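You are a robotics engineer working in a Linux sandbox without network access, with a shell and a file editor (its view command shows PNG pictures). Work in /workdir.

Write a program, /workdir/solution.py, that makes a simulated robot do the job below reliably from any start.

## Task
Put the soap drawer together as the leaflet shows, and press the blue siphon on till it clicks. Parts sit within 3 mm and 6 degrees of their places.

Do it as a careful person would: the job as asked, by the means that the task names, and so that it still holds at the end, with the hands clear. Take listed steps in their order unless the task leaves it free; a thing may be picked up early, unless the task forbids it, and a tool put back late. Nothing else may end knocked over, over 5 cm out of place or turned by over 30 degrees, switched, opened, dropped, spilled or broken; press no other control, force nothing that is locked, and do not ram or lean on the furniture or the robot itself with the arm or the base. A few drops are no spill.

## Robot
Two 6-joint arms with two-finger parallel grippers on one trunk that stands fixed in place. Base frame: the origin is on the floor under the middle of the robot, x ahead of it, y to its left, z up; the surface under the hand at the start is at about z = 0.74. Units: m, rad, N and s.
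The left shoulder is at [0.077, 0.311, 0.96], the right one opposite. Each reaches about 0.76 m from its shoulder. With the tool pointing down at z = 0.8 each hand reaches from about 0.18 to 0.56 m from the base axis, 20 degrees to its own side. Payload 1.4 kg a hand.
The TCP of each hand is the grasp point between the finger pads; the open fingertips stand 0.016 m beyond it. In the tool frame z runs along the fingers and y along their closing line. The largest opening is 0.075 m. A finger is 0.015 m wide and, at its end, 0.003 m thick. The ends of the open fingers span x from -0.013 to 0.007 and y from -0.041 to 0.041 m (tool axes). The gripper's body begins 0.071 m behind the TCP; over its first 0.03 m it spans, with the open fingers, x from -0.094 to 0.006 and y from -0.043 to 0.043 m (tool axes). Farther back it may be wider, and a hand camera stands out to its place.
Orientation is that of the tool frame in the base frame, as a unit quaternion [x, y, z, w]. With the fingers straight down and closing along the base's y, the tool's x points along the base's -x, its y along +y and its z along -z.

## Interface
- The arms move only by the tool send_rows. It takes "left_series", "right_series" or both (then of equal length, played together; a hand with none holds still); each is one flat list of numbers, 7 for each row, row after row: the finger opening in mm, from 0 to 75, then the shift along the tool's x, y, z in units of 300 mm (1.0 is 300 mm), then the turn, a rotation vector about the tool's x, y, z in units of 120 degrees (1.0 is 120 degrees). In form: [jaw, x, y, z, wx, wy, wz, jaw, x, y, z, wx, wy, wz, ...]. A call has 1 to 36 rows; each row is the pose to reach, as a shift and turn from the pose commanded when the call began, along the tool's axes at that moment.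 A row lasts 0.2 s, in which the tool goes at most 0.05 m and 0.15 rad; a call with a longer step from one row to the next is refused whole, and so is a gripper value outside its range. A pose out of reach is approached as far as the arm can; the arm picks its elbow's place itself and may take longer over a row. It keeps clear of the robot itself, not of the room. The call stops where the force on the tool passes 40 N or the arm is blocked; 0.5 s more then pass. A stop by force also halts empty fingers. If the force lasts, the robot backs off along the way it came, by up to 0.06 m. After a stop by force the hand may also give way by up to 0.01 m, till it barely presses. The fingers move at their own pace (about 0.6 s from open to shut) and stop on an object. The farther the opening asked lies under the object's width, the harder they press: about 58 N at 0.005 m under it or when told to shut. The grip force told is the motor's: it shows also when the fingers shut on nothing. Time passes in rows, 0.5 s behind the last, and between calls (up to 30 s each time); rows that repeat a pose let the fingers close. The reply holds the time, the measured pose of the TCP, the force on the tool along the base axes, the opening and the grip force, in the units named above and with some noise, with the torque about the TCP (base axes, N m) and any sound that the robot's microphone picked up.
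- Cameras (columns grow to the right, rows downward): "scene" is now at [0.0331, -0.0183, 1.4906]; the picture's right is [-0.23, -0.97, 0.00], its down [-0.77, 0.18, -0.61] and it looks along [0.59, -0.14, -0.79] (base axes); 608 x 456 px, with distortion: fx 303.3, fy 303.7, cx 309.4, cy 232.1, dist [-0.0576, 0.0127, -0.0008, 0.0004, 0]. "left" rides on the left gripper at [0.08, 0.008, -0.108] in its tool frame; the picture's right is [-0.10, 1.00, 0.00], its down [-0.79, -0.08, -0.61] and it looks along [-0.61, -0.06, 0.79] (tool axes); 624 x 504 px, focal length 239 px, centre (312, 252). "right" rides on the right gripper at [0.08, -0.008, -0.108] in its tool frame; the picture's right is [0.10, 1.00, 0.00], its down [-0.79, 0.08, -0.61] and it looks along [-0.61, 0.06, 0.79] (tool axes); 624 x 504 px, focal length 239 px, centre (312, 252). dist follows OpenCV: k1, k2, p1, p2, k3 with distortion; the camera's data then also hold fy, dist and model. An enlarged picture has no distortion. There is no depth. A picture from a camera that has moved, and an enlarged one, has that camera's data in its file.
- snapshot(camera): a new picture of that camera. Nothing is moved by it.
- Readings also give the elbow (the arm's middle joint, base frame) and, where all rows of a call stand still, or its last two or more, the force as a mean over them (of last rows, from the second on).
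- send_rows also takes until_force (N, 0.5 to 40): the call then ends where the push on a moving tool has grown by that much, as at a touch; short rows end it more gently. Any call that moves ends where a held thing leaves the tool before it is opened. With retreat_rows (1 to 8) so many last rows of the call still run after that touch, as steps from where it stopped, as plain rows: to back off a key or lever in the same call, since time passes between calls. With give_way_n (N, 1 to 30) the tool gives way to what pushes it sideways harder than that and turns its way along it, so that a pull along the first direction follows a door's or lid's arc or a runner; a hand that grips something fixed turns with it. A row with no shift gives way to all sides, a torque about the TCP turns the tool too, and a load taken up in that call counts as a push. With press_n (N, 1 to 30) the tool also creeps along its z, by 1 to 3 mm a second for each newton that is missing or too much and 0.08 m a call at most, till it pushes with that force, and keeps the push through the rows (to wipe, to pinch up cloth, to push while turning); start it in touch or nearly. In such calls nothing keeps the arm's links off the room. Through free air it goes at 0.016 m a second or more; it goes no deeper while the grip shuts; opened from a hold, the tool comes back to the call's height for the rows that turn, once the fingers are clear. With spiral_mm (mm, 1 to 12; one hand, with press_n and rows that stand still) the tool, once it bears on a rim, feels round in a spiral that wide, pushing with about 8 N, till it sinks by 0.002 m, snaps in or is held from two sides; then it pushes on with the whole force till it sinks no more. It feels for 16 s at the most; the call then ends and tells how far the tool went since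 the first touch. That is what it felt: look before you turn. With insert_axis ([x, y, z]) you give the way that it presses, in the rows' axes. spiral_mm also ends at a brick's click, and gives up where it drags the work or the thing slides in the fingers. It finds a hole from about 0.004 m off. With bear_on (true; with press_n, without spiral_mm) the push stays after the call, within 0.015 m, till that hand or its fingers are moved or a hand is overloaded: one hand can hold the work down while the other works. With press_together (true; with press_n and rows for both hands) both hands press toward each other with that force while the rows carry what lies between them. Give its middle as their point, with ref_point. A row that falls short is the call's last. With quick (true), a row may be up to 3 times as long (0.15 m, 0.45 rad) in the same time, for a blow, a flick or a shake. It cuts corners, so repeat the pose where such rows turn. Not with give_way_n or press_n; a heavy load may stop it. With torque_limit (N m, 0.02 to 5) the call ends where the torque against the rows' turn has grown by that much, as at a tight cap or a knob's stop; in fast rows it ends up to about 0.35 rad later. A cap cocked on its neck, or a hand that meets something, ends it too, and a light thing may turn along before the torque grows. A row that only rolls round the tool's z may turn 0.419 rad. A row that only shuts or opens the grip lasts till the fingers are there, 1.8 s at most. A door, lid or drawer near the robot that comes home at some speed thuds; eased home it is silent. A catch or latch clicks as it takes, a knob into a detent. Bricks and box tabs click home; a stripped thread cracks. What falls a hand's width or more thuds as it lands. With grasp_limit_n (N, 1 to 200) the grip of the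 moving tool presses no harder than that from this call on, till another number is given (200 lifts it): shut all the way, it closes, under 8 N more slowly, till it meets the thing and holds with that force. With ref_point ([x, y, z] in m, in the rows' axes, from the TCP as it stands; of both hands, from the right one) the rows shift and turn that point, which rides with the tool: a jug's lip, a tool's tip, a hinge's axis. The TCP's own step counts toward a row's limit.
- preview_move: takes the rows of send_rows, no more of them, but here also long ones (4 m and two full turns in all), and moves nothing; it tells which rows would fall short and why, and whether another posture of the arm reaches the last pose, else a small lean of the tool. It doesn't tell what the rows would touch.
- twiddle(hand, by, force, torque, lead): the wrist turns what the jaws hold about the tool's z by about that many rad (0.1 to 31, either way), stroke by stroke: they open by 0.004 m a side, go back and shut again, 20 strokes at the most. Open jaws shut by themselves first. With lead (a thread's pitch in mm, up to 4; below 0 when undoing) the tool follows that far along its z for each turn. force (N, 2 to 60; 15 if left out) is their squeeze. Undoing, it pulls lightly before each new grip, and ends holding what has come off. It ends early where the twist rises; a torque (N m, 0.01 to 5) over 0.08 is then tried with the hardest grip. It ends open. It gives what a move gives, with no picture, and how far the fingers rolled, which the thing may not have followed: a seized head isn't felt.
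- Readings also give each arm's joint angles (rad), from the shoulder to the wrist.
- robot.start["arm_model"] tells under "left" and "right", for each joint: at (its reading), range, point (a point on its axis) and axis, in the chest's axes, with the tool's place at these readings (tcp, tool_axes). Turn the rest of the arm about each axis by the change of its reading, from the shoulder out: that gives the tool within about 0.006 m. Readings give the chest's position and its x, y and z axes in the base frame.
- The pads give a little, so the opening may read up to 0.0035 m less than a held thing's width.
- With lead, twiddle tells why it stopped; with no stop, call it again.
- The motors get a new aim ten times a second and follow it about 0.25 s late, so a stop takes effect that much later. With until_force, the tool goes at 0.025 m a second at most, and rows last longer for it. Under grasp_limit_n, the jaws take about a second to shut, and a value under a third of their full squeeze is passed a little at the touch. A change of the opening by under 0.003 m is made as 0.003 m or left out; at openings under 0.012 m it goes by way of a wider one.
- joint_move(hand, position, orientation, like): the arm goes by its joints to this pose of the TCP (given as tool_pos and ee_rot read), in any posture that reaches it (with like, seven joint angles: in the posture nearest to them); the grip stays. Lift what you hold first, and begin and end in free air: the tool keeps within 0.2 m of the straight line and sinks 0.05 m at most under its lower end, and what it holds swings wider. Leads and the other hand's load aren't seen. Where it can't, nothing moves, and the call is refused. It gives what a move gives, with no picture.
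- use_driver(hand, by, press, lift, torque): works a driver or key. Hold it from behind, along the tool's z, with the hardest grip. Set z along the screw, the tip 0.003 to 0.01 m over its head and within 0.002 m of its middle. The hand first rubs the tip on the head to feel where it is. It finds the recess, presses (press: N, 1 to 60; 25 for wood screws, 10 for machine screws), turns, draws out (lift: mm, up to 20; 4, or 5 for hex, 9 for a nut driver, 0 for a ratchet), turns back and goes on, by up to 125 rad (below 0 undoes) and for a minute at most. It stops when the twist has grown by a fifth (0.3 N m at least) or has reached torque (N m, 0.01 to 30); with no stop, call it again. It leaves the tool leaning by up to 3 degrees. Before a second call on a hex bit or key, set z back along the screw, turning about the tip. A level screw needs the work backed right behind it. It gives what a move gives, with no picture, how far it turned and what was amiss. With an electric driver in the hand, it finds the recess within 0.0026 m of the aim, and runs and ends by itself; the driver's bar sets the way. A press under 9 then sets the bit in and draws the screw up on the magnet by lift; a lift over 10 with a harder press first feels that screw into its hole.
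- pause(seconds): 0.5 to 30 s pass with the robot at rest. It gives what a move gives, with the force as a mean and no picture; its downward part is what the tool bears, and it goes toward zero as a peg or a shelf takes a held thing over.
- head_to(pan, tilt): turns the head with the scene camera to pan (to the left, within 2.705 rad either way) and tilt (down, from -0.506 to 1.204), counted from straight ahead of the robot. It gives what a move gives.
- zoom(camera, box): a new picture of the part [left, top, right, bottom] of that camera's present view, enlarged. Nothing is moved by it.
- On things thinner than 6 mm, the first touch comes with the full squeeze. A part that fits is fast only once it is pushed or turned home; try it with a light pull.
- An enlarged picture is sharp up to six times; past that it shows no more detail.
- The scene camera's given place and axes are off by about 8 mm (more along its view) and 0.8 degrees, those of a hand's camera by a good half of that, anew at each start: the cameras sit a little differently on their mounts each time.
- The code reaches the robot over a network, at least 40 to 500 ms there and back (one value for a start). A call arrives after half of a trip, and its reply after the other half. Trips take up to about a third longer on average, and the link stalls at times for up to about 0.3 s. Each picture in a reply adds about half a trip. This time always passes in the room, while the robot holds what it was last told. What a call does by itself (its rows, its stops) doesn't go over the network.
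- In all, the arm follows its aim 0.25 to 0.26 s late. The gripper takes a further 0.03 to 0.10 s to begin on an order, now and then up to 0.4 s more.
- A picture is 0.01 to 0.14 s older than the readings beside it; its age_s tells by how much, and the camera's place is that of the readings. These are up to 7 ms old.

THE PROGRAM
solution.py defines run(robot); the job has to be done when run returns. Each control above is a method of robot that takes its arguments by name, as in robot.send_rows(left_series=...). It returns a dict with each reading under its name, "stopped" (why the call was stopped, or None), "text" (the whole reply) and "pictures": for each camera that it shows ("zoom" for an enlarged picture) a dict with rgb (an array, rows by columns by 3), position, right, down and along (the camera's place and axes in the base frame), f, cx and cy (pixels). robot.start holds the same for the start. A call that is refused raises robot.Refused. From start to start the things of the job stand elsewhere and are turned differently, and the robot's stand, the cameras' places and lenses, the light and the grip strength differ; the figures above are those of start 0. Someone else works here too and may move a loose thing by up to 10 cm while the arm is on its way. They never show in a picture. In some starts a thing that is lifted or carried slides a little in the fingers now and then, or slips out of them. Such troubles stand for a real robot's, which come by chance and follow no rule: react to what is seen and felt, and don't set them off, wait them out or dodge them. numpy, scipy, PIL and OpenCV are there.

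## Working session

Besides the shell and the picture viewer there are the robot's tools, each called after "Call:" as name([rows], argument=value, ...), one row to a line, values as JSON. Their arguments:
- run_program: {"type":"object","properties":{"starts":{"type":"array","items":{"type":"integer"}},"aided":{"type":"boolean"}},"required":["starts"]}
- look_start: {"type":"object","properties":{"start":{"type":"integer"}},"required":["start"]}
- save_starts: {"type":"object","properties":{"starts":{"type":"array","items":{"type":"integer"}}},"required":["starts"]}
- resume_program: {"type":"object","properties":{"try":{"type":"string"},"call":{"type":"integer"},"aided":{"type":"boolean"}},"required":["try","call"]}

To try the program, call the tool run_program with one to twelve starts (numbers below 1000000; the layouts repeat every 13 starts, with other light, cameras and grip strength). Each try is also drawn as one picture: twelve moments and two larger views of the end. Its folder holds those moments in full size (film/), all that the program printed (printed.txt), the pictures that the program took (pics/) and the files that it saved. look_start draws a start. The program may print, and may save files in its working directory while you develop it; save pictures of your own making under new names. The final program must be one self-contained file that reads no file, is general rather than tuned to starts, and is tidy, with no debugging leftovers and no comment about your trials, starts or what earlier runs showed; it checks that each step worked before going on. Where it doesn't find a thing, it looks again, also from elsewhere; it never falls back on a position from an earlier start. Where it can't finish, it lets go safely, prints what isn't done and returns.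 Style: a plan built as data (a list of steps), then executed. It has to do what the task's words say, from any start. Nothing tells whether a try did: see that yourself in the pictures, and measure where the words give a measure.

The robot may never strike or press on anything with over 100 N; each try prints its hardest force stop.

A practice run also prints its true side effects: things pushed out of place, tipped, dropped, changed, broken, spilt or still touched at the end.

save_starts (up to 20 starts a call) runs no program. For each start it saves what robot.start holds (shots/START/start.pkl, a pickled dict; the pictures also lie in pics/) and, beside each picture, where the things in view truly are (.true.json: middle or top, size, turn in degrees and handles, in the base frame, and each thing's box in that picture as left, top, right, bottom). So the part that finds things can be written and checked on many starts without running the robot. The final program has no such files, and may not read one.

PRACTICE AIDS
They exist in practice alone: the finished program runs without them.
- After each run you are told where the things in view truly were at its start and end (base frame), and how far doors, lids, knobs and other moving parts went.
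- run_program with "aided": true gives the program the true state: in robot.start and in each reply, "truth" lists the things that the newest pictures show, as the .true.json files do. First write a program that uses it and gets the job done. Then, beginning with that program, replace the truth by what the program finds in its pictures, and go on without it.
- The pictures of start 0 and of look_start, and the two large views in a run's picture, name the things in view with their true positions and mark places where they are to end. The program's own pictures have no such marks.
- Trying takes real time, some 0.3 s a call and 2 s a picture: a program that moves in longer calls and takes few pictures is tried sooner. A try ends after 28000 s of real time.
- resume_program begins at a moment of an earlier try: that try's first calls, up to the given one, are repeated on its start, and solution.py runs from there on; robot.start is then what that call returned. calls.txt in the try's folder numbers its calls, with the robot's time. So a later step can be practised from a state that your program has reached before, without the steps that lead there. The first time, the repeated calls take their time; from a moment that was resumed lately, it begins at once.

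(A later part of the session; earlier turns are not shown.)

```bash
cd /workdir/dev; cat p6*.py
```

```text
# ---------------------------------------------------------------- keeping track of the bench

ON_TABLE = spread([0.002, 0.002, 1e-6], [1e-4, 1e-4, 1])
IN_SLOT = spread([0.001, 0.002, 0.0005], [0.5, 1.5, 1])
AT_A_SLANT = spread(0.0015, 2)
IN_SEAT = spread(0.0001, 0.1)
IN_HAND = spread([0.001, 0.0004, 0.001], [0.5, 1, 0.5])
LOOKOUTS = ((0.53, 0.12), (0.43, 0.0), (0.6, 0.22), (0.45, 0.3), (0.3, 0.35), (0.68, 0.0), (0.3, 0.0))
SEEN, ENOUGH_POINTS = 0.42, 20
FAIRLY_SURE, SURE = 0.3, 1.5


def footprint_room(points, trays):
    """For each tray pose, how far points stay from the tray's outline with its front on."""
    local = place(inv(trays), points)
    body = np.maximum(abs(local[..., 0]) - 0.12, abs(local[..., 1]) - 0.06)
    front = np.maximum(abs(local[..., 0] + 0.131) - 0.012, abs(local[..., 1]) - 0.072)
    return body.min(-1), np.minimum(body, front).min(-1)


class Bench:
    """What is known of the things on the table, and the looking and moving about that keeps it true."""

    def __init__(self, robot):
        self.arms = [Arm(robot, "left"), Arm(robot, "right")]
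        self.things = make_things()
        self.tray = self.things["tray"]
        self.mount = Frame("robot's mount", Shape([(box((0, 155), (-430, 430), (780, 900)), BLACK)]), np.eye(4))
        self.mishaps = 0
        self.leaflet, self.leaflet_foot = None, np.zeros((0, 3))

    @property
    def known(self):
        return [thing for thing in self.things.values() if thing.known]

    @property
    def resting(self):
        return [thing for thing in self.known if not self.holder(thing)]

    @property
    def doubtful(self):
        """The things of which it is not yet sure which way round they are."""
        return [thing for thing in self.known if thing.parent is None and thing.flip is not None
                and thing.evidence < FAIRLY_SURE]

    @property
    def bodies(self):
        return self.known + [arm.tool for arm in self.arms]

    def other(self, arm):
        return self.arms[1 - self.arms.index(arm)]

    def holder(self, thing):
        return next((arm for arm in self.arms if thing.parent is arm.tool), None)

    def riders(self, frame):
        return [thing for thing in self.things.values() if thing.parent is frame]

    def in_tray(self, point):
        return self.tray.known and footprint_room(point[None], self.tray.T)[0] < 0

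    def on_floor(self, thing, T):
        """A pose at rest on the table, raised on to the tray's floor if it is there."""
        return lifted(T, 0.003 * (thing is not self.tray and self.in_tray(place(T, thing.shape.middle))))

    def whims(self, shape):
        """Small extra costs by place, arm and grip that change after each mishap, so that a failed way isn't repeated."""
        rng, size = np.random.default_rng(self.mishaps), min(2, max(0, self.mishaps - 1))
        return size * (rng.random((shape[0], 1, 1, 1)) / 2 + rng.random((1, shape[1], 1, shape[3])))

    def obstacles(self, without=None):
        things = [thing for thing in self.known if not thing.rides_on(without)]
        return things + [self.mount] + ([self.leaflet] if self.leaflet else [])

    # ------------------------------------------------------------ looking

    def looseness(self, thing):
        if thing.parent is None:
            return AT_A_SLANT if thing.slanted else ON_TABLE
        if thing.seated:
            return IN_SEAT
        return IN_SLOT if isinstance(thing.parent, Thing) else IN_HAND

    def refit(self, views, free, reaches=(10, 4), things=None):
        """Fits things (all, if none are named) and the free frames to the views."""
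        sights = [(view, thing) for view in views for thing in things or self.known
                  if view.inside(view.pixels(place(thing.T, thing.shape.dots))).any()]
        return fit(sights, self.bodies, free, reaches, 96) if sights else {}

    def refit_wider(self, views, free, marks):
        """Searches farther afield than a fit that gave these marks, and keeps what it finds if that is clearly better."""
        def score(marks):
            return sum(agreement * count for agreement, count in marks.values())

        before = [frame.local for frame in free]
        wider = self.refit(views, {frame: 2 * looseness for frame, looseness in free.items()}, (36, 12, 4))
        if score(wider) > score(marks) + ENOUGH_POINTS:
            return wider
        for frame, local in zip(free, before):
            frame.local = local
        return marks

    def lock_on(self, arm):
        """Finds the hand's true pose, after a long move, from the resting things that its camera shows."""
        view, guess = arm.snapshot(), arm.tool.local
        doubt = spread(0.006, 1.2) if len(arm.sightings) > 2 else spread(0.012, 2.5)
        marks = self.refit([view], {arm.tool: doubt}, (30, 12, 5), self.resting)
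        if not any(agreement > SEEN and count > ENOUGH_POINTS for agreement, count in marks.values()):
            arm.tool.local = guess
        return view

    def look(self, arm, points, watcher=None, threaded=False):
        """Fits everything around some points from close up. Returns the things that are not where they should be."""
        views, free = [], {arm.tool: spread(0.0008, 0.25)}
        if not arm.located:
            views, free = [self.lock_on(arm)], {arm.tool: spread(0.003, 0.7)}
        views.append(arm.close_up(points) or arm.snapshot())
        if watcher:
            views += filter(None, [watcher.close_up(points)])
            free[watcher.tool] = spread(0.001, 0.15)
        held = [thing for thing in self.riders(arm.tool) if not threaded]
        if held:
            self.refit(views, free, things=self.resting)
            self.follow_slide(held[0], views)
        free |= {thing: self.looseness(thing) for thing in self.known}
        self.views, self.marks = views, self.refit(views, free)
        if self.contradicted(self.marks):
            self.marks = self.refit_wider(views, free, self.marks)
        lost = self.contradicted(self.marks)
        if len(lost) < sum(count > ENOUGH_POINTS for _, count in self.marks.values()):
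            arm.learn()
        return lost

    def follow_slide(self, thing, views):
        """Finds a held thing again if it has slid in the fingers."""
        def trial(start, looseness, reaches):
            thing.local = start
            agreement, count = self.refit(views, {thing: looseness}, reaches, [thing]).get(thing, (0, 0))
            return (agreement - 0.25) * count, agreement, thing.local

        before = thing.local
        tries = [trial(before, IN_HAND, (10, 4))]
        if tries[0][1] < 0.7:
            for slide, twist in itertools.product((0, 0.006), (-0.2, 0, 0.2)):
                start = shift(z=slide) @ spin(y=twist) @ before
                tries.append(trial(start, IN_HAND * [4, 1, 4, 1, 5, 1], (30, 10, 4)))
        best = max(tries, key=lambda t: t[0])
        thing.local = best[2] if best[0] > 1.2 * tries[0][0] + 10 and best[1] > SEEN else before

    def find_height(self, thing, seat, height):
        """Finds how far a part that was let go above its seat has slid down, from the last views."""
        tries = []
        for start in np.linspace(0, height, int(height / 0.008) + 2):
            thing.local = lifted(seat, start)
            marks = self.refit(self.views, {thing: spread([0.0005, 0.0005, 0.002], 1.5)}, things=[thing])
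            tries.append((marks.get(thing, (0, 0))[0], thing.local))
        agreement, thing.local = max(tries, key=lambda t: t[0])
        if agreement < self.least_agreement(thing):
            self.lose(thing)

    def least_agreement(self, thing):
        """The agreement below which a thing counts as gone. Grey and wood show badly, and so does all in the tray."""
        faint = thing.hue in (None, "grey") or (thing is not self.tray and thing.known and self.in_tray(thing.middle))
        return 0.65 * SEEN if faint else SEEN

    def contradicted(self, marks):
        return [thing for thing, (agreement, count) in marks.items()
                if count > ENOUGH_POINTS and agreement < self.least_agreement(thing)]

    def forget(self, things):
        for thing in things:
            if not thing.seated and thing.parent not in things and (thing.hue or self.riders(thing)):
                thing.parent, thing.local, thing.evidence = None, None, 0.0

    def lose(self, thing):
        """Notes that a thing has to be looked for, lying any way up, near where it last was."""
        thing.dropped_at = thing.middle
        self.forget([thing])

    def search(self, thing, views, free=None, slanted=False):
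        """Looks for a thing, with what rides on it, all over the views. Returns whether it was found."""
        def trial(parent, local, at_a_slant):
            thing.parent, thing.local, thing.slanted = parent, local, at_a_slant
            looseness = IN_SLOT if parent else 2.5 * self.looseness(thing)
            marks = self.refit(views, free | {thing: looseness}, (14, 5), [thing] + riders).values()
            score = sum(a * n for a, n in marks) / (sum(n for _, n in marks) + ENOUGH_POINTS) - 0.06 * at_a_slant
            if slanted and not parent and not self.could_lie_so(thing):
                score = 0
            result = score, parent, thing.local, at_a_slant, [frame.local for frame in free]
            for frame, local in zip(free, before):
                frame.local = local
            return result

        riders, free = self.riders(thing), free or {}
        before = [frame.local for frame in free]
        guesses = [(None, self.on_floor(thing, T), False)
                   for view in views for _, T in guess_poses(view, thing, riders, self.known)]
        if slanted:
            guesses += [(None, T, True) for T in guess_slanted(views, thing, self.bodies)]
        if thing.flip is not None:
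            guesses += [(None, T @ thing.flip, slant) for _, T, slant in guesses]
        guesses += [(base, T, False) for base, T in thing.berths if base.known]
        best = max([trial(*guess) for guess in guesses], key=lambda t: t[0], default=(0, None, None, False, before))
        for _ in range(2):
            if 0.1 < best[0] < 0.65 and best[1] is None:
                steps = [(x, y) for x in (-0.012, 0, 0.012) for y in (-0.012, 0, 0.012) if x or y]
                best = max([best] + [trial(None, shift(*step) @ best[2], best[3]) for step in steps], key=lambda t: t[0])
        score, thing.parent, thing.local, thing.slanted, poses = best
        least = {"tray": 0.55, "block": SEEN}.get(thing.name) or self.least_agreement(thing)
        if score < least or not self.in_sight(thing, views):
            thing.parent, thing.local = None, None
            return False
        for frame, local in zip(free, poses):
            frame.local = local
        at_rest = self.on_floor(thing, thing.settled())
        if thing.slanted and norm(gap(thing.T, at_rest) / spread(0.003, 3)) < 1.5:
            thing.local, thing.slanted = at_rest, False
        return True

    def could_lie_so(self, thing):
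        """Whether a thing's pose has it borne under its middle, and neither sunk into the table nor into anything else."""
        points = place(thing.T, thing.shape.dots)
        gaps = [(points, points[:, 2] - TABLE)]
        for other in self.known:
            if other is not thing:
                theirs = place(other.T, other.shape.dots)
                gaps += [(points, other.shape.distance(place(inv(other.T), points))),
                         (theirs, thing.shape.distance(place(inv(thing.T), theirs)))]
        points, gaps = (np.concatenate(column) for column in zip(*gaps))
        if not -0.003 < gaps.min() < 0.004:
            return False
        support = cv2.convexHull(points[gaps < 0.004, :2].astype(np.float32))
        return cv2.pointPolygonTest(support, tuple(thing.middle[:2]), True) > -0.008

    @staticmethod
    def in_sight(thing, views):
        return any(view.inside(view.pixels(place(thing.T, thing.shape.dots))).mean() > 0.85 for view in views)

    def tell_ends(self, thing, views, surest=np.inf):
        """Decides between a thing's pose and the flipped one with the same outline. Returns whether it flipped it."""
        results = []
        for T in (thing.local, thing.local @ thing.flip):
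            thing.local = T
            marks = self.refit(views, {thing: self.looseness(thing)}, (10, 4), [thing])
            results.append((thing.local, marks.get(thing, (0, 0))[0]))
        thing.local = results[0][0]
        if thing.mark:
            thing.evidence += sum(mark_evidence(view, thing, self.bodies) for view in views)
        if thing.name != "siphon":
            thing.evidence += np.clip((5 if thing.mark else 10) * (results[0][1] - results[1][1]), -1.5, 1.5)
        flipped = thing.evidence < 0
        thing.local, thing.evidence = results[int(flipped)][0], min(surest, abs(thing.evidence))
        return flipped

    def note_leaflet(self, view):
        """Takes what is pale and far back on the table for the leaflet, which leans away from the robot."""
        spots = box(np.arange(0.6, 0.86, 0.005), np.arange(-0.42, 0.42, 0.005), [TABLE])
        pale = cv2.morphologyEx(hue_masks(view)["white"].astype(np.uint8), cv2.MORPH_OPEN, np.ones((9, 9)))
        for thing in self.known:
            outline = cv2.convexHull(view.pixels(thing.corners).astype(np.int32))
            cv2.polylines(cv2.fillConvexPoly(pale, outline, 0), [outline], True, 0, 14)
        seen = cv2.remap(pale, view.pixels(spots)[None].astype(np.float32), None, cv2.INTER_NEAREST)[0]
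        self.leaflet_foot = np.vstack([self.leaflet_foot, spots[seen > 0]])
        if len(self.leaflet_foot) > 100:
            solid = np.vstack([self.leaflet_foot, self.leaflet_foot + [0.07, 0, 0.27]]) / MM
            self.leaflet = Frame("leaflet", Shape([(solid, WHITE)]), np.eye(4))

    def survey(self, needed):
        """Looks over the table with the empty hands, from one place after another, till all things are found."""
        arms = [arm for arm in self.arms if not self.riders(arm.tool)]
        for thing in self.things.values():
            if thing.dropped_at is not None:
                self.find_dropped(thing, thing.dropped_at)
        for count, (x, y) in enumerate(LOOKOUTS):
            for arm in arms:
                busy = [] if len(arms) == 2 else [self.other(arm).angles]
                self.gaze(arm, (x, -y * arm.mirror[1, 1], TABLE), busy)
            views = self.take_in_table(arms)
            for thing in self.things.values():
                if views and not thing.known and thing.parent is None:
                    self.search(thing, views)
            self.reconsider_block()
            for thing in self.doubtful:
                self.tell_ends(thing, self.close_ups(arms, thing.corners), FAIRLY_SURE)
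            free = {arm.tool: spread(0.002, 0.4) for arm in arms}
            self.refit(views, free | {thing: self.looseness(thing) for thing in self.resting}, things=self.resting)
            if len(self.known) == len(self.things) and (count or not set(needed) & set(self.doubtful)):
                if self.leaflet is None:
                    for view in views:
                        self.note_leaflet(view)
                return
            if count % 2 and len(views) == 2 and self.tray.known:
                self.find_strays(views)
        for thing in needed:
            if not thing.known:
                raise Trouble(f"the {thing.name} is nowhere to be seen")

    def reconsider_block(self):
        """Doubts the block's pose while a plate that was never taken from it cannot be found."""
        block = self.things["block"]
        for thing in self.things.values():
            if not thing.known and [base for base, _ in thing.berths] == [block]:
                block.local, (thing.parent, thing.local) = None, thing.berths[0]

    def close_ups(self, arms, points):
        return [view for view in (arm.close_up(points) for arm in arms if arm.located) if view]

    def find_strays(self, views):
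        """Takes a closer look wherever the views show the colour of a missing thing."""
        bodies = self.obstacles(None) + [arm.tool for arm in self.arms]
        missing = [thing for thing in self.things.values() if thing.hue and thing.parent is None and not thing.known]
        for thing, spot in [(thing, spot) for thing in missing for spot in stray_spots(views, thing.hue, bodies)]:
            if not thing.known:
                self.find_dropped(thing, spot)

    def find_dropped(self, thing, spot):
        """Looks from above and from the side at where a thing may have fallen."""
        thing.dropped_at = spot = np.r_[spot[:2], TABLE + 0.02]
        for near in sorted(self.arms, key=lambda arm: arm.mirror[1, 1] * spot[1]):
            self.gaze(near, spot)
            self.gaze(self.other(near), spot)
            self.gaze(near, spot, [self.other(near).angles], overhead=True)
            views = self.take_in_table(self.arms)
            if not self.tray.known:
                self.search(self.tray, views)
            views = self.close_ups(self.arms, spot + box((-0.09, 0.09), (-0.09, 0.09), [0]))
            if views and self.tray.known and self.search(thing, views, slanted=True):
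                if thing.flip is not None:
                    self.tell_ends(thing, views, FAIRLY_SURE)
                break
        thing.dropped_at = None

    def take_in_table(self, arms):
        """Wide views from those hands whose true pose could be found. Forgets things that have gone."""
        views = []
        for arm in arms:
            view, first = arm.panorama(), not arm.sightings
            if first and not self.first_sight(arm, view):
                continue
            if not first and not arm.located:
                self.lock_on(arm)
            self.refit([view], {arm.tool: spread(0.003, 0.7)}, things=self.resting)
            arm.learn()
            views.append(view)
        if all(arm.sightings for arm in self.arms) and self.leaflet is None:
            self.anchor()
        marks = self.refit(views, {thing: self.looseness(thing) for thing in self.resting}, things=self.resting)
        self.forget(self.contradicted(marks))
        return views

    def first_sight(self, arm, view):
        """Finds a hand's pose from the tray, which the first hand to see it puts on the map."""
        known, self.tray.local = self.tray.local, None
        found = self.search(self.tray, [view], {arm.tool: spread(0.01, 2.5)})
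        if known is not None:
            if found:
                seen = max((self.tray.local, self.tray.local @ HALF_TURN), key=lambda T: T[:3, 0] @ known[:3, 0])
                arm.tool.local = known @ inv(seen) @ arm.tool.local
            self.tray.local = known
        return found

    def anchor(self):
        """Shifts and turns the whole map so that it agrees best with both arms' readings."""
        def misfits(x, y, angle):
            return np.concatenate([arm.best_errors(shift(x, y) @ spin(z=angle))[1] for arm in self.arms])

        now = misfits(0, 0, 0)
        slopes = np.transpose([misfits(*step) - now for step in 0.001 * np.eye(3)]) / 0.001
        x, y, angle = np.linalg.lstsq(slopes, -now, rcond=None)[0]
        change = shift(x, y) @ spin(z=angle)
        for frame in self.bodies:
            if frame.parent is None:
                frame.local = change @ frame.local
        for arm in self.arms:
            arm.sightings = [(q, change @ T) for q, T in arm.sightings]
            arm.calibrate()

    # ------------------------------------------------------------ moving about

    def is_clear(self, shape, T, obstacles, margin=0.0):
        if place(T, shape.corners)[:, 2].min() < TABLE + margin:
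            return False
        return not any(shape.touches(inv(thing.T) @ T, thing.shape, margin) for thing in obstacles)

    def arms_apart(self, arm, q, other_q, room):
        return norm(arm.bones(q)[:, None] - self.other(arm).bones(other_q), axis=2).min() > room

    def travel(self, arm, goal, jaw=None):
        """Swings an arm to a pose by the lowest way that is clear for the hand and what it holds."""
        def raised(q, height):
            above = arm.solve(lifted(arm.pose_at(q), height))
            return above if ((above > LOWEST + 0.02) & (above < HIGHEST - 0.02)).all() else q - np.eye(6)[1] * 2.2 * height

        start, end = arm.angles, arm.solve(goal)
        if abs(end - start).max() < 0.05 and jaw is None:
            return
        obstacles, there = self.obstacles(arm.tool), self.other(arm).angles
        loads = [(hand_shape(round(max(arm.opening, jaw or 0))), np.eye(4))]
        loads += [(thing.shape, thing.local) for thing in self.riders(arm.tool)]
        heights = sorted(itertools.product((0, 0.015, 0.03, 0.045, 0.07, 0.11, 0.16), repeat=2),
                         key=lambda h: max(arm.tool.T[2, 3] + h[0], goal[2, 3] + h[1]) + 0.2 * sum(h))
        for margin, (first, second) in itertools.product((0.016 if len(arm.sightings) > 2 else 0.03, 0.005), heights):
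            corners = [start, raised(start, first), raised(end, second), end]
            path = np.vstack([np.linspace(a, b, int(abs(b - a).max() / 0.05) + 2)[1:]
                              for a, b in zip(corners, corners[1:]) if abs(b - a).max() > 1e-3] + [end])
            for q in path:
                T = arm.pose_at(q)
                room = min(margin, 0.4 * min(norm(T[:3, 3] - P[:3, 3]) for P in (arm.tool.T, goal)) - 0.004)
                if not (all(self.is_clear(shape, T @ local, obstacles, room) for shape, local in loads)
                        and self.arms_apart(arm, q, there, 0.11)):
                    break
            else:
                return arm.swing(path[::-2][::-1], jaw)
        raise Trouble(f"no clear way for the {arm.side} arm")

    def gaze(self, arm, target, avoid=(), overhead=False):
        """Aims a hand's camera at a point from high on its own side, clear of some postures of the other arm."""
        side = np.array([1, -arm.mirror[1, 1]])
        stands = [target[:2] + side * back for back in ((-0.05, 0.02), (-0.1, 0.06), (-0.1, 0.14)) if overhead]
        stands += [side * xy for xy in ((0.22, 0.33), (0.2, 0.42), (0.3, 0.5), (0.16, 0.5), (0.3, 0.6), (0.2, 0.62))]
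        for room, stand, z in itertools.product((0.2, 0.15), stands, np.arange(1.2, 0.97, -0.02)):
            eye = np.r_[stand, z]
            ahead = unit(target - eye)
            across = unit(np.cross(UP, ahead))
            T = pose(np.c_[np.cross(across, ahead), across, ahead], eye) @ spin(y=0.2) @ shift(-0.08, 0, 0.108)
            if (T[2, 3] > TABLE + 0.15 and arm.strain(T) < np.inf
                    and all(self.arms_apart(arm, arm.solve(T), q, room) for q in avoid)):
                return self.travel(arm, T, None if arm.jaw == 75 else 75)
        self.travel(arm, arm.home)
```

```bash
cd /workdir/dev; cat p7*.py
```

```text
# ---------------------------------------------------------------- finding ways

RISE, BACK_OFF = 0.06, 0.022
HOP_COST, DRAG_COST, STUCK_COST = 2.5, 3.0, 7.0

# seat: the part's pose in its base. gates: heights above it at which the part has to thread in.
# snug: how far it is nudged along the base's x on the way through, toward a wall that guides it.
Step = namedtuple("Step", "part base seat gates most_lean click snug", defaults=(False, 0.0))

# One pick and place. goal: the thing's pose at its end. step: the seat that this is, if it isn't on the table.
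Hop = namedtuple("Hop", "arm thing grip goal step")


def hand_costs(arm, tools, most_lean=65):
    """How awkward tool poses are to come down to and to leave; infinite where that cannot be done."""
    lean = np.arccos(np.clip(-tools[..., 2, 2], -1, 1)) / (most_lean * DEG)
    cost = np.where(lean < 1.001, 1.5 * lean ** 2, np.inf)
    able = np.isfinite(cost)
    cost[able] += (arm.strain(tools[able]) + arm.strain(lifted(tools[able], RISE))) / 2
    return cost


def turned_grip(grip, T):
    return grip._replace(take=T @ grip.take, hold=T @ grip.hold)


def slid_in(tool, grip):
    return shift(*grip.slide * unit(tool[:2, 2])) @ tool


class Router:
    """The cheapest chain of picks and places, by either arm, that takes one thing somewhere.

    cost[place, arm, turn, grip] is that of the hand at a place: 0 is where the thing is, the others
    are free spots on the table, and the last may be its seat.
    """

    def __init__(self, bench, thing, step=None, spots=True):
        self.bench, self.thing, self.grips = bench, thing, list(thing.grips)
        holder = bench.holder(thing)
        if holder:
            self.grips.append(Grip(inv(thing.local), inv(thing.local), holder.opening + 1, holder.opening + 15, 0))
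        self.holds = thing.alike[:, None] @ np.array([grip.hold for grip in self.grips])
        free, extra = self.free_spots() if spots else ([], [])
        seats = (self.free_slots() if spots else []) + ([step] if step else [])
        self.steps = [None] * (1 + len(free)) + seats
        self.places = np.array([thing.T] + free + [bench.things[seat.base].T @ seat.seat for seat in seats])
        self.cost = self.costs(self.places)
        self.cost[1:1 + len(free)] += np.reshape(extra, (-1, 1, 1, 1))
        if step:
            self.cost[-1] = 2 * self.costs(self.places[-1:], step.most_lean)[0]
        self.spots = slice(1, len(self.places) - bool(step))
        self.checked = np.zeros(self.cost.shape, bool)
        takes = thing.T @ thing.alike[:, None] @ np.array([grip.take for grip in self.grips])
        self.cost[0] = [hand_costs(arm, takes) + [grip.cost for grip in self.grips] for arm in bench.arms]
        if holder:
            self.cost[0], self.checked[0] = np.inf, True
            self.cost[0, bench.arms.index(holder), 0, -1] = 0
        self.cost += bench.whims(self.cost.shape)

    def free_slots(self):
        """A plate can also be stood in its slot in the block, on any of its edges."""
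        if self.thing.name not in ("gauge", "divider") or not self.bench.things["block"].known:
            return []
        slots = []
        for angle in np.arange(4) * np.pi / 2:
            T = spin(x=angle) @ shift(*-self.thing.shape.middle)
            T = self.thing.berths[0][1] @ lifted(T, -place(T, self.thing.shape.corners)[:, 2].min())
            slots.append(Step(self.thing.name, "block", T, (0.018,), 65))
        return slots

    def free_spots(self):
        """Poses at which the thing could be set down on the table, and what each costs."""
        points = np.vstack([place(body.T, body.shape.dots) for body in self.bench.obstacles(self.thing)])
        points = points[points[:, 2] < TABLE + 0.1, :2]
        spots, costs = [], []
        for x, y in itertools.product(np.arange(0.28, 0.56, 0.045), np.arange(-0.36, 0.4, 0.045)):
            room = norm(points - [x, y], axis=1).min() - self.thing.shape.radius
            if room > 0.02 and footprint_room(np.array([[x, y, 0]]), self.bench.tray.T)[0] > 0:
                far = norm(self.thing.middle[:2] - [x, y]) + norm(self.bench.tray.middle[:2] - [x, y])
                for k, rest in enumerate(self.thing.rests + self.thing.tilts):
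                    round_ = len(self.thing.alike) > 2 and rest[2, 2] > 0.9
                    centred = shift(*-place(rest, self.thing.shape.middle)[:2]) @ rest
                    for yaw in np.arange(0, 1 if round_ else 360, 30) * DEG:
                        spots.append(shift(x, y) @ spin(z=yaw) @ centred)
                        costs.append(1.5 * far + 8 * max(0, 0.07 - room) + 3 * (k >= len(self.thing.rests)))
        return spots, costs

    def costs(self, places, most_lean=65):
        if len(places) > 100:
            return np.vstack([self.costs(places[k:k + 100], most_lean) for k in range(0, len(places), 100)])
        tools = places[:, None, None] @ self.holds
        hull = hand_shape(34).corners
        hull = hull[ConvexHull(hull).vertices].astype(np.float32)
        least = (tools[..., ::2, :3].astype(np.float32).reshape(-1, 3) @ hull.T).min(1).reshape(tools.shape[:3] + (2,))
        above = (least + tools[..., ::2, 3] > [self.bench.mount.shape.high[0] + 0.02, TABLE - 0.001]).all(-1)
        cost = np.full((2,) + above.shape, np.inf)
        for k, arm in enumerate(self.bench.arms):
            cost[k][above] = hand_costs(arm, tools[above], most_lean)
        return cost.swapaxes(0, 1)

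    def grip(self, turn_index, grip_index):
        return turned_grip(self.grips[grip_index], self.thing.alike[turn_index])

    def fits(self, at, grip, obstacles, taking=False):
        """Whether the open hand can come down to a grip, or back away from it, without touching anything."""
        tool, hand = at @ (grip.take if taking else grip.hold), hand_shape(round(grip.opening))
        itself, swung = Frame("", self.thing.shape, at), tool @ inv(grip.hold)
        if taking and grip.slide:
            on_table = place(tool, hand.corners)[:, 2].min() < TABLE + 0.002
            if not (on_table and self.bench.is_clear(hand, slid_in(tool, grip), obstacles)):
                return False
        elif not np.allclose(swung, at) and not self.bench.is_clear(self.thing.shape, lifted(swung, 0.01), obstacles, 0.008):
            return False
        away = tool if taking else tool @ shift(z=-BACK_OFF)
        way = [tool, lifted(away, 0.01), lifted(away, 0.025), lifted(away, RISE)]
        return all(self.bench.is_clear(hand, T, obstacles + [itself]) for T in way)

    def confirm(self, spot, arm_index, grip_index):
        """Checks the cheapest turn of a grip at a place for collisions. Returns whether it stands."""
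        index = spot, arm_index, self.cost[spot, arm_index, :, grip_index].argmin(), grip_index
        if not self.checked[index]:
            self.checked[index] = True
            grip, obstacles = self.grip(*index[2:]), self.bench.obstacles(self.thing)
            if not self.fits(self.places[spot], grip, obstacles, spot == 0):
                self.cost[spot, :, index[2], grip_index] = np.inf
                return False
        return True

    def can_take(self):
        """Whether either hand can come down on the thing where it is."""
        while np.isfinite(self.cost[0].min()):
            a, _, g = np.unravel_index(self.cost[0].argmin(), self.cost[0].shape)
            if self.confirm(0, a, g):
                return True
        return False

    def holding(self):
        """The cost of coming to hold the thing, for each arm and grip, and the regrips that it takes."""
        least = self.cost.min(2).reshape(len(self.cost), -1)
        held, trail = least[0], []
        at_spots = least[self.spots]
        penalty = np.tile([grip.cost for grip in self.grips], 2)
        for _ in range(2 if len(at_spots) else 0):
            before = (held + at_spots).argmin(1)
            again = (held + at_spots).min(1)[:, None] + HOP_COST + at_spots + penalty
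            via = again.argmin(0)
            trail.append((again.min(0) < held, via + 1, before[via]))
            held = np.minimum(held, again.min(0))
        return held, trail, least

    def route(self, goals):
        """The cost and the hops to the best of some places; infinite and none if there is no way."""
        goals = np.arange(len(self.places))[goals]
        while len(goals):
            held, trail, least = self.holding()
            total = held + least[goals]
            row, key = np.unravel_index(total.argmin(), total.shape)
            if np.isinf(total.min()):
                break
            legs, end = [], goals[row]
            for regripped, via, before in reversed(trail):
                if regripped[key]:
                    legs.insert(0, (via[key], end, key))
                    end, key = via[key], before[key]
            legs.insert(0, (0, end, key))
            legs = [(start, end, *divmod(key, len(self.grips))) for start, end, key in legs]
            if all([self.confirm(spot, a, g) for start, end, a, g in legs for spot in (start, end)]):
                return total.min(), [self.hop(*leg) for leg in legs]
        return np.inf, []

    def hop(self, start, end, a, g):
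        first, last = (self.cost[spot, a, :, g].argmin() for spot in (start, end))
        goal = self.places[end] @ self.thing.alike[last] @ inv(self.thing.alike[first])
        return Hop(self.bench.arms[a], self.thing, self.grip(first, g), goal, self.steps[end])

    def seat_costs(self, step, trays, seated):
        """For each tray pose, about what it would cost to seat the thing; seated: (thing, seat) by then."""
        while not all([self.confirm(0, a, g) for a, g in np.argwhere(np.isfinite(self.cost[0].min(1)))]):
            pass
        cost = 2 * self.costs(trays @ step.seat, step.most_lean)
        tray = self.bench.tray
        around = [tray] + [Frame("", thing.shape, tray.T @ seat) for thing, seat in seated]
        for turn_index, g in np.argwhere(np.isfinite(cost.min((0, 1)))):
            if not self.fits(tray.T @ step.seat, self.grip(turn_index, g), around):
                cost[:, :, turn_index, g] = np.inf
        return (self.holding()[0] + cost.min(2).reshape(len(trays), -1)).min(1)


def plan_tray(bench, steps, done, must_move):
    """Where the tray had best stand for these steps: None if here, else (hop, way, things that lie in the way)."""
    tray = bench.tray
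    trays = np.array([tray.T] + [shift(x, y, TABLE) @ spin(z=yaw * DEG) for x in np.arange(0.3, 0.56, 0.035)
                                 for y in np.arange(-0.12, 0.22, 0.04) for yaw in range(0, 360, 15)])
    trays = trays[np.r_[True, place(trays[1:], box((-0.145, 0.12), (-0.07, 0.07), [0]))[..., 0].min(1) > 0.24]]
    cost, seated = np.zeros(len(trays)), [(bench.things[step.part], step.seat) for step in done]
    for step in steps:
        thing = bench.things[step.part]
        if thing.known:
            seating = Router(bench, thing).seat_costs(step, trays, seated)
            cost += seating if step is steps[0] else np.minimum(seating, min(seating.min(), 20) + STUCK_COST)
        seated.append((thing, step.seat))
    mover = Router(bench, tray, spots=False)
    holding = mover.cost[0, :, 0] + mover.costs(trays)[:, :, 0]
    ways = np.array([gap(tray.T, T) for T in trays])
    cost[1:] += (DRAG_COST + holding.min((1, 2)) / 2 + 8 * norm(ways[:, :3], axis=1) + abs(ways[:, 5]))[1:]

    around = [(body, place(body.T, body.shape.dots)) for body in bench.obstacles(tray)]
    around = [(body, points[points[:, 2] < TABLE + 0.09][::3]) for body, points in around]
    least, best = np.inf if must_move else cost[0], None
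    for k in 1 + np.argsort(cost[1:]):
        if cost[k] >= least:
            break
        for corner in (trays[k], nudged(tray.T, ways[k] * [1, 1, 1, 0, 0, 0])):
            way = np.array([tray.T] + between(tray.T, corner, 0.015, 0.08) + between(corner, trays[k], 0.015, 0.08))
            in_way = []
            for body, points in around:
                passing, staying = footprint_room(points, way)
                if passing.min() < min(0.015, passing[0] - 0.001) or staying[-1] < 0.025:
                    in_way.append(body)
            if any(body.name not in ("cover", "siphon", "front") for body in in_way):
                continue
            total = cost[k] + sum(1.0 if body.name == "siphon" else HOP_COST + 1 for body in in_way)
            obstacles = [body for body in bench.obstacles(tray) if body not in in_way]
            for a, g in zip(*np.unravel_index(np.argsort(holding[k], None), holding[k].shape)):
                if total >= least or np.isinf(holding[k, a, g]):
                    break
                arm, grip = bench.arms[a], tray.grips[g]
                if (np.isfinite(arm.strain(way @ grip.hold)).all() and mover.fits(tray.T, grip, bench.riders(tray))
                        and all(bench.is_clear(hand_shape(round(grip.opening)), T @ grip.hold, obstacles) for T in way)):
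                    least, best = total, (Hop(arm, tray, grip, trays[k], None), way, in_way)
    return best


def plan_clearing(bench, thing, way, step):
    """Hops that take a thing off the tray's way, if possible to where it is handy for its own step."""
    router = Router(bench, thing)
    outline = thing.shape.corners[ConvexHull(thing.shape.corners).vertices][::2]
    aside = [k for k in range(1, len(router.places)) if footprint_room(place(router.places[k], outline), way)[1].min() > 0.04]
    seat = router.costs((way[-1] @ step.seat)[None], step.most_lean).min(2)
    onward = (router.cost.min(2) + seat).min((1, 2))
    router.cost[1:] += np.minimum(onward, 2 * HOP_COST)[1:, None, None, None]
    return router.route(aside)[1]


def free_strokes(bench, thing, yaws):
    """Poses to which a thing could slide, first those at which it can be gripped, then those nearer the robot."""
    def overlaps(T):
        return sum((body.shape.distance(place(inv(body.T) @ T, core)) < 0).sum() for body in obstacles)

    start, shape, obstacles = thing.T, thing.shape, bench.obstacles(thing)
    core = np.clip(shape.dots, np.minimum(shape.low + 0.002, shape.middle), np.maximum(shape.high - 0.002, shape.middle))
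    rng, at_first, strokes = np.random.default_rng(bench.mishaps), overlaps(start), []
    for yaw in yaws:
        fitting, ahead = 0, turn(yaw * UP) @ FORWARD
        for length in np.arange(0.005, 0.1, 0.005):
            thing.local = shift(*length * ahead) @ start
            if fitting == 3 or max(overlaps(shift(*-back * ahead) @ thing.T) for back in (0, 0.0025)) > at_first:
                break
            fitting = fitting + 1 if Router(bench, thing, spots=False).can_take() else 0
            blindly = 3 + 10 * norm(thing.middle[:2] - [0.4, 0]) - 20 * min(length, 0.04) + rng.random()
            strokes.append((10 * length - 0.4 * fitting if fitting else blindly, thing.local))
    thing.local = start
    return [goal for _, goal in sorted(strokes, key=lambda stroke: stroke[0]) if goal[0, 3] > 0.26]


def plan_rake(bench, thing):
    """A stroke of the shut fingertips on top of a thing that cannot be gripped, to slide it to where it can; or None."""
    start, obstacles, hand = thing.T, bench.obstacles(thing), hand_shape(0)
    yaws = turn_of(bench.tray.T[:3, :3])[2] + np.arange(0, 360, 30) * DEG
    tilts = [spin(z=yaw) @ spin(y=np.pi - lean * DEG) @ spin(z=roll * DEG) @ shift(z=-0.0164)
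             for yaw, lean, roll in itertools.product(yaws, range(0, 90, 15), range(0, 360, 90)) if lean or not roll]
    tools = []
    for offset in [0 * UP] + [0.015 * turn(yaw * UP) @ FORWARD for yaw in yaws[::3]]:
        above = thing.middle + offset + 0.1 * UP
        depth = thing.shape.cast(place(inv(start), above), -start[2:3, :3])[0][0]
        tools += [shift(*above - (depth - 0.004) * UP) @ tilt for tilt in tilts if np.isfinite(depth)]
    tools = np.reshape(tools, (-1, 4, 4))
    off_middle = norm(place(tools, (0, 0, 0.0164))[:, :2] - thing.middle[:2], axis=1)
    first = np.array([hand_costs(arm, tools, 76) for arm in bench.arms]) + 60 * off_middle
    for k in np.flatnonzero(np.isfinite(first).any(0)):
        if not all(bench.is_clear(hand, lifted(tools[k], height), obstacles + [thing]) for height in (0, 0.03)):
            first[:, k] = np.inf
    for goal in free_strokes(bench, thing, yaws)[:30]:
        ends = goal @ inv(start) @ tools
        costs = first + [hand_costs(arm, ends, 76) for arm in bench.arms]
        for a, k in zip(*np.unravel_index(np.argsort(costs, None)[:np.isfinite(costs).sum()], costs.shape)):
            if all(bench.is_clear(hand, T, obstacles) for T in between(tools[k], ends[k], 0.01) + [lifted(ends[k], 0.03)]):
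                touch = inv(start) @ tools[k]
                return Hop(bench.arms[a], thing, Grip(touch, touch, 0, 0, 0), goal, None)
    return None
```

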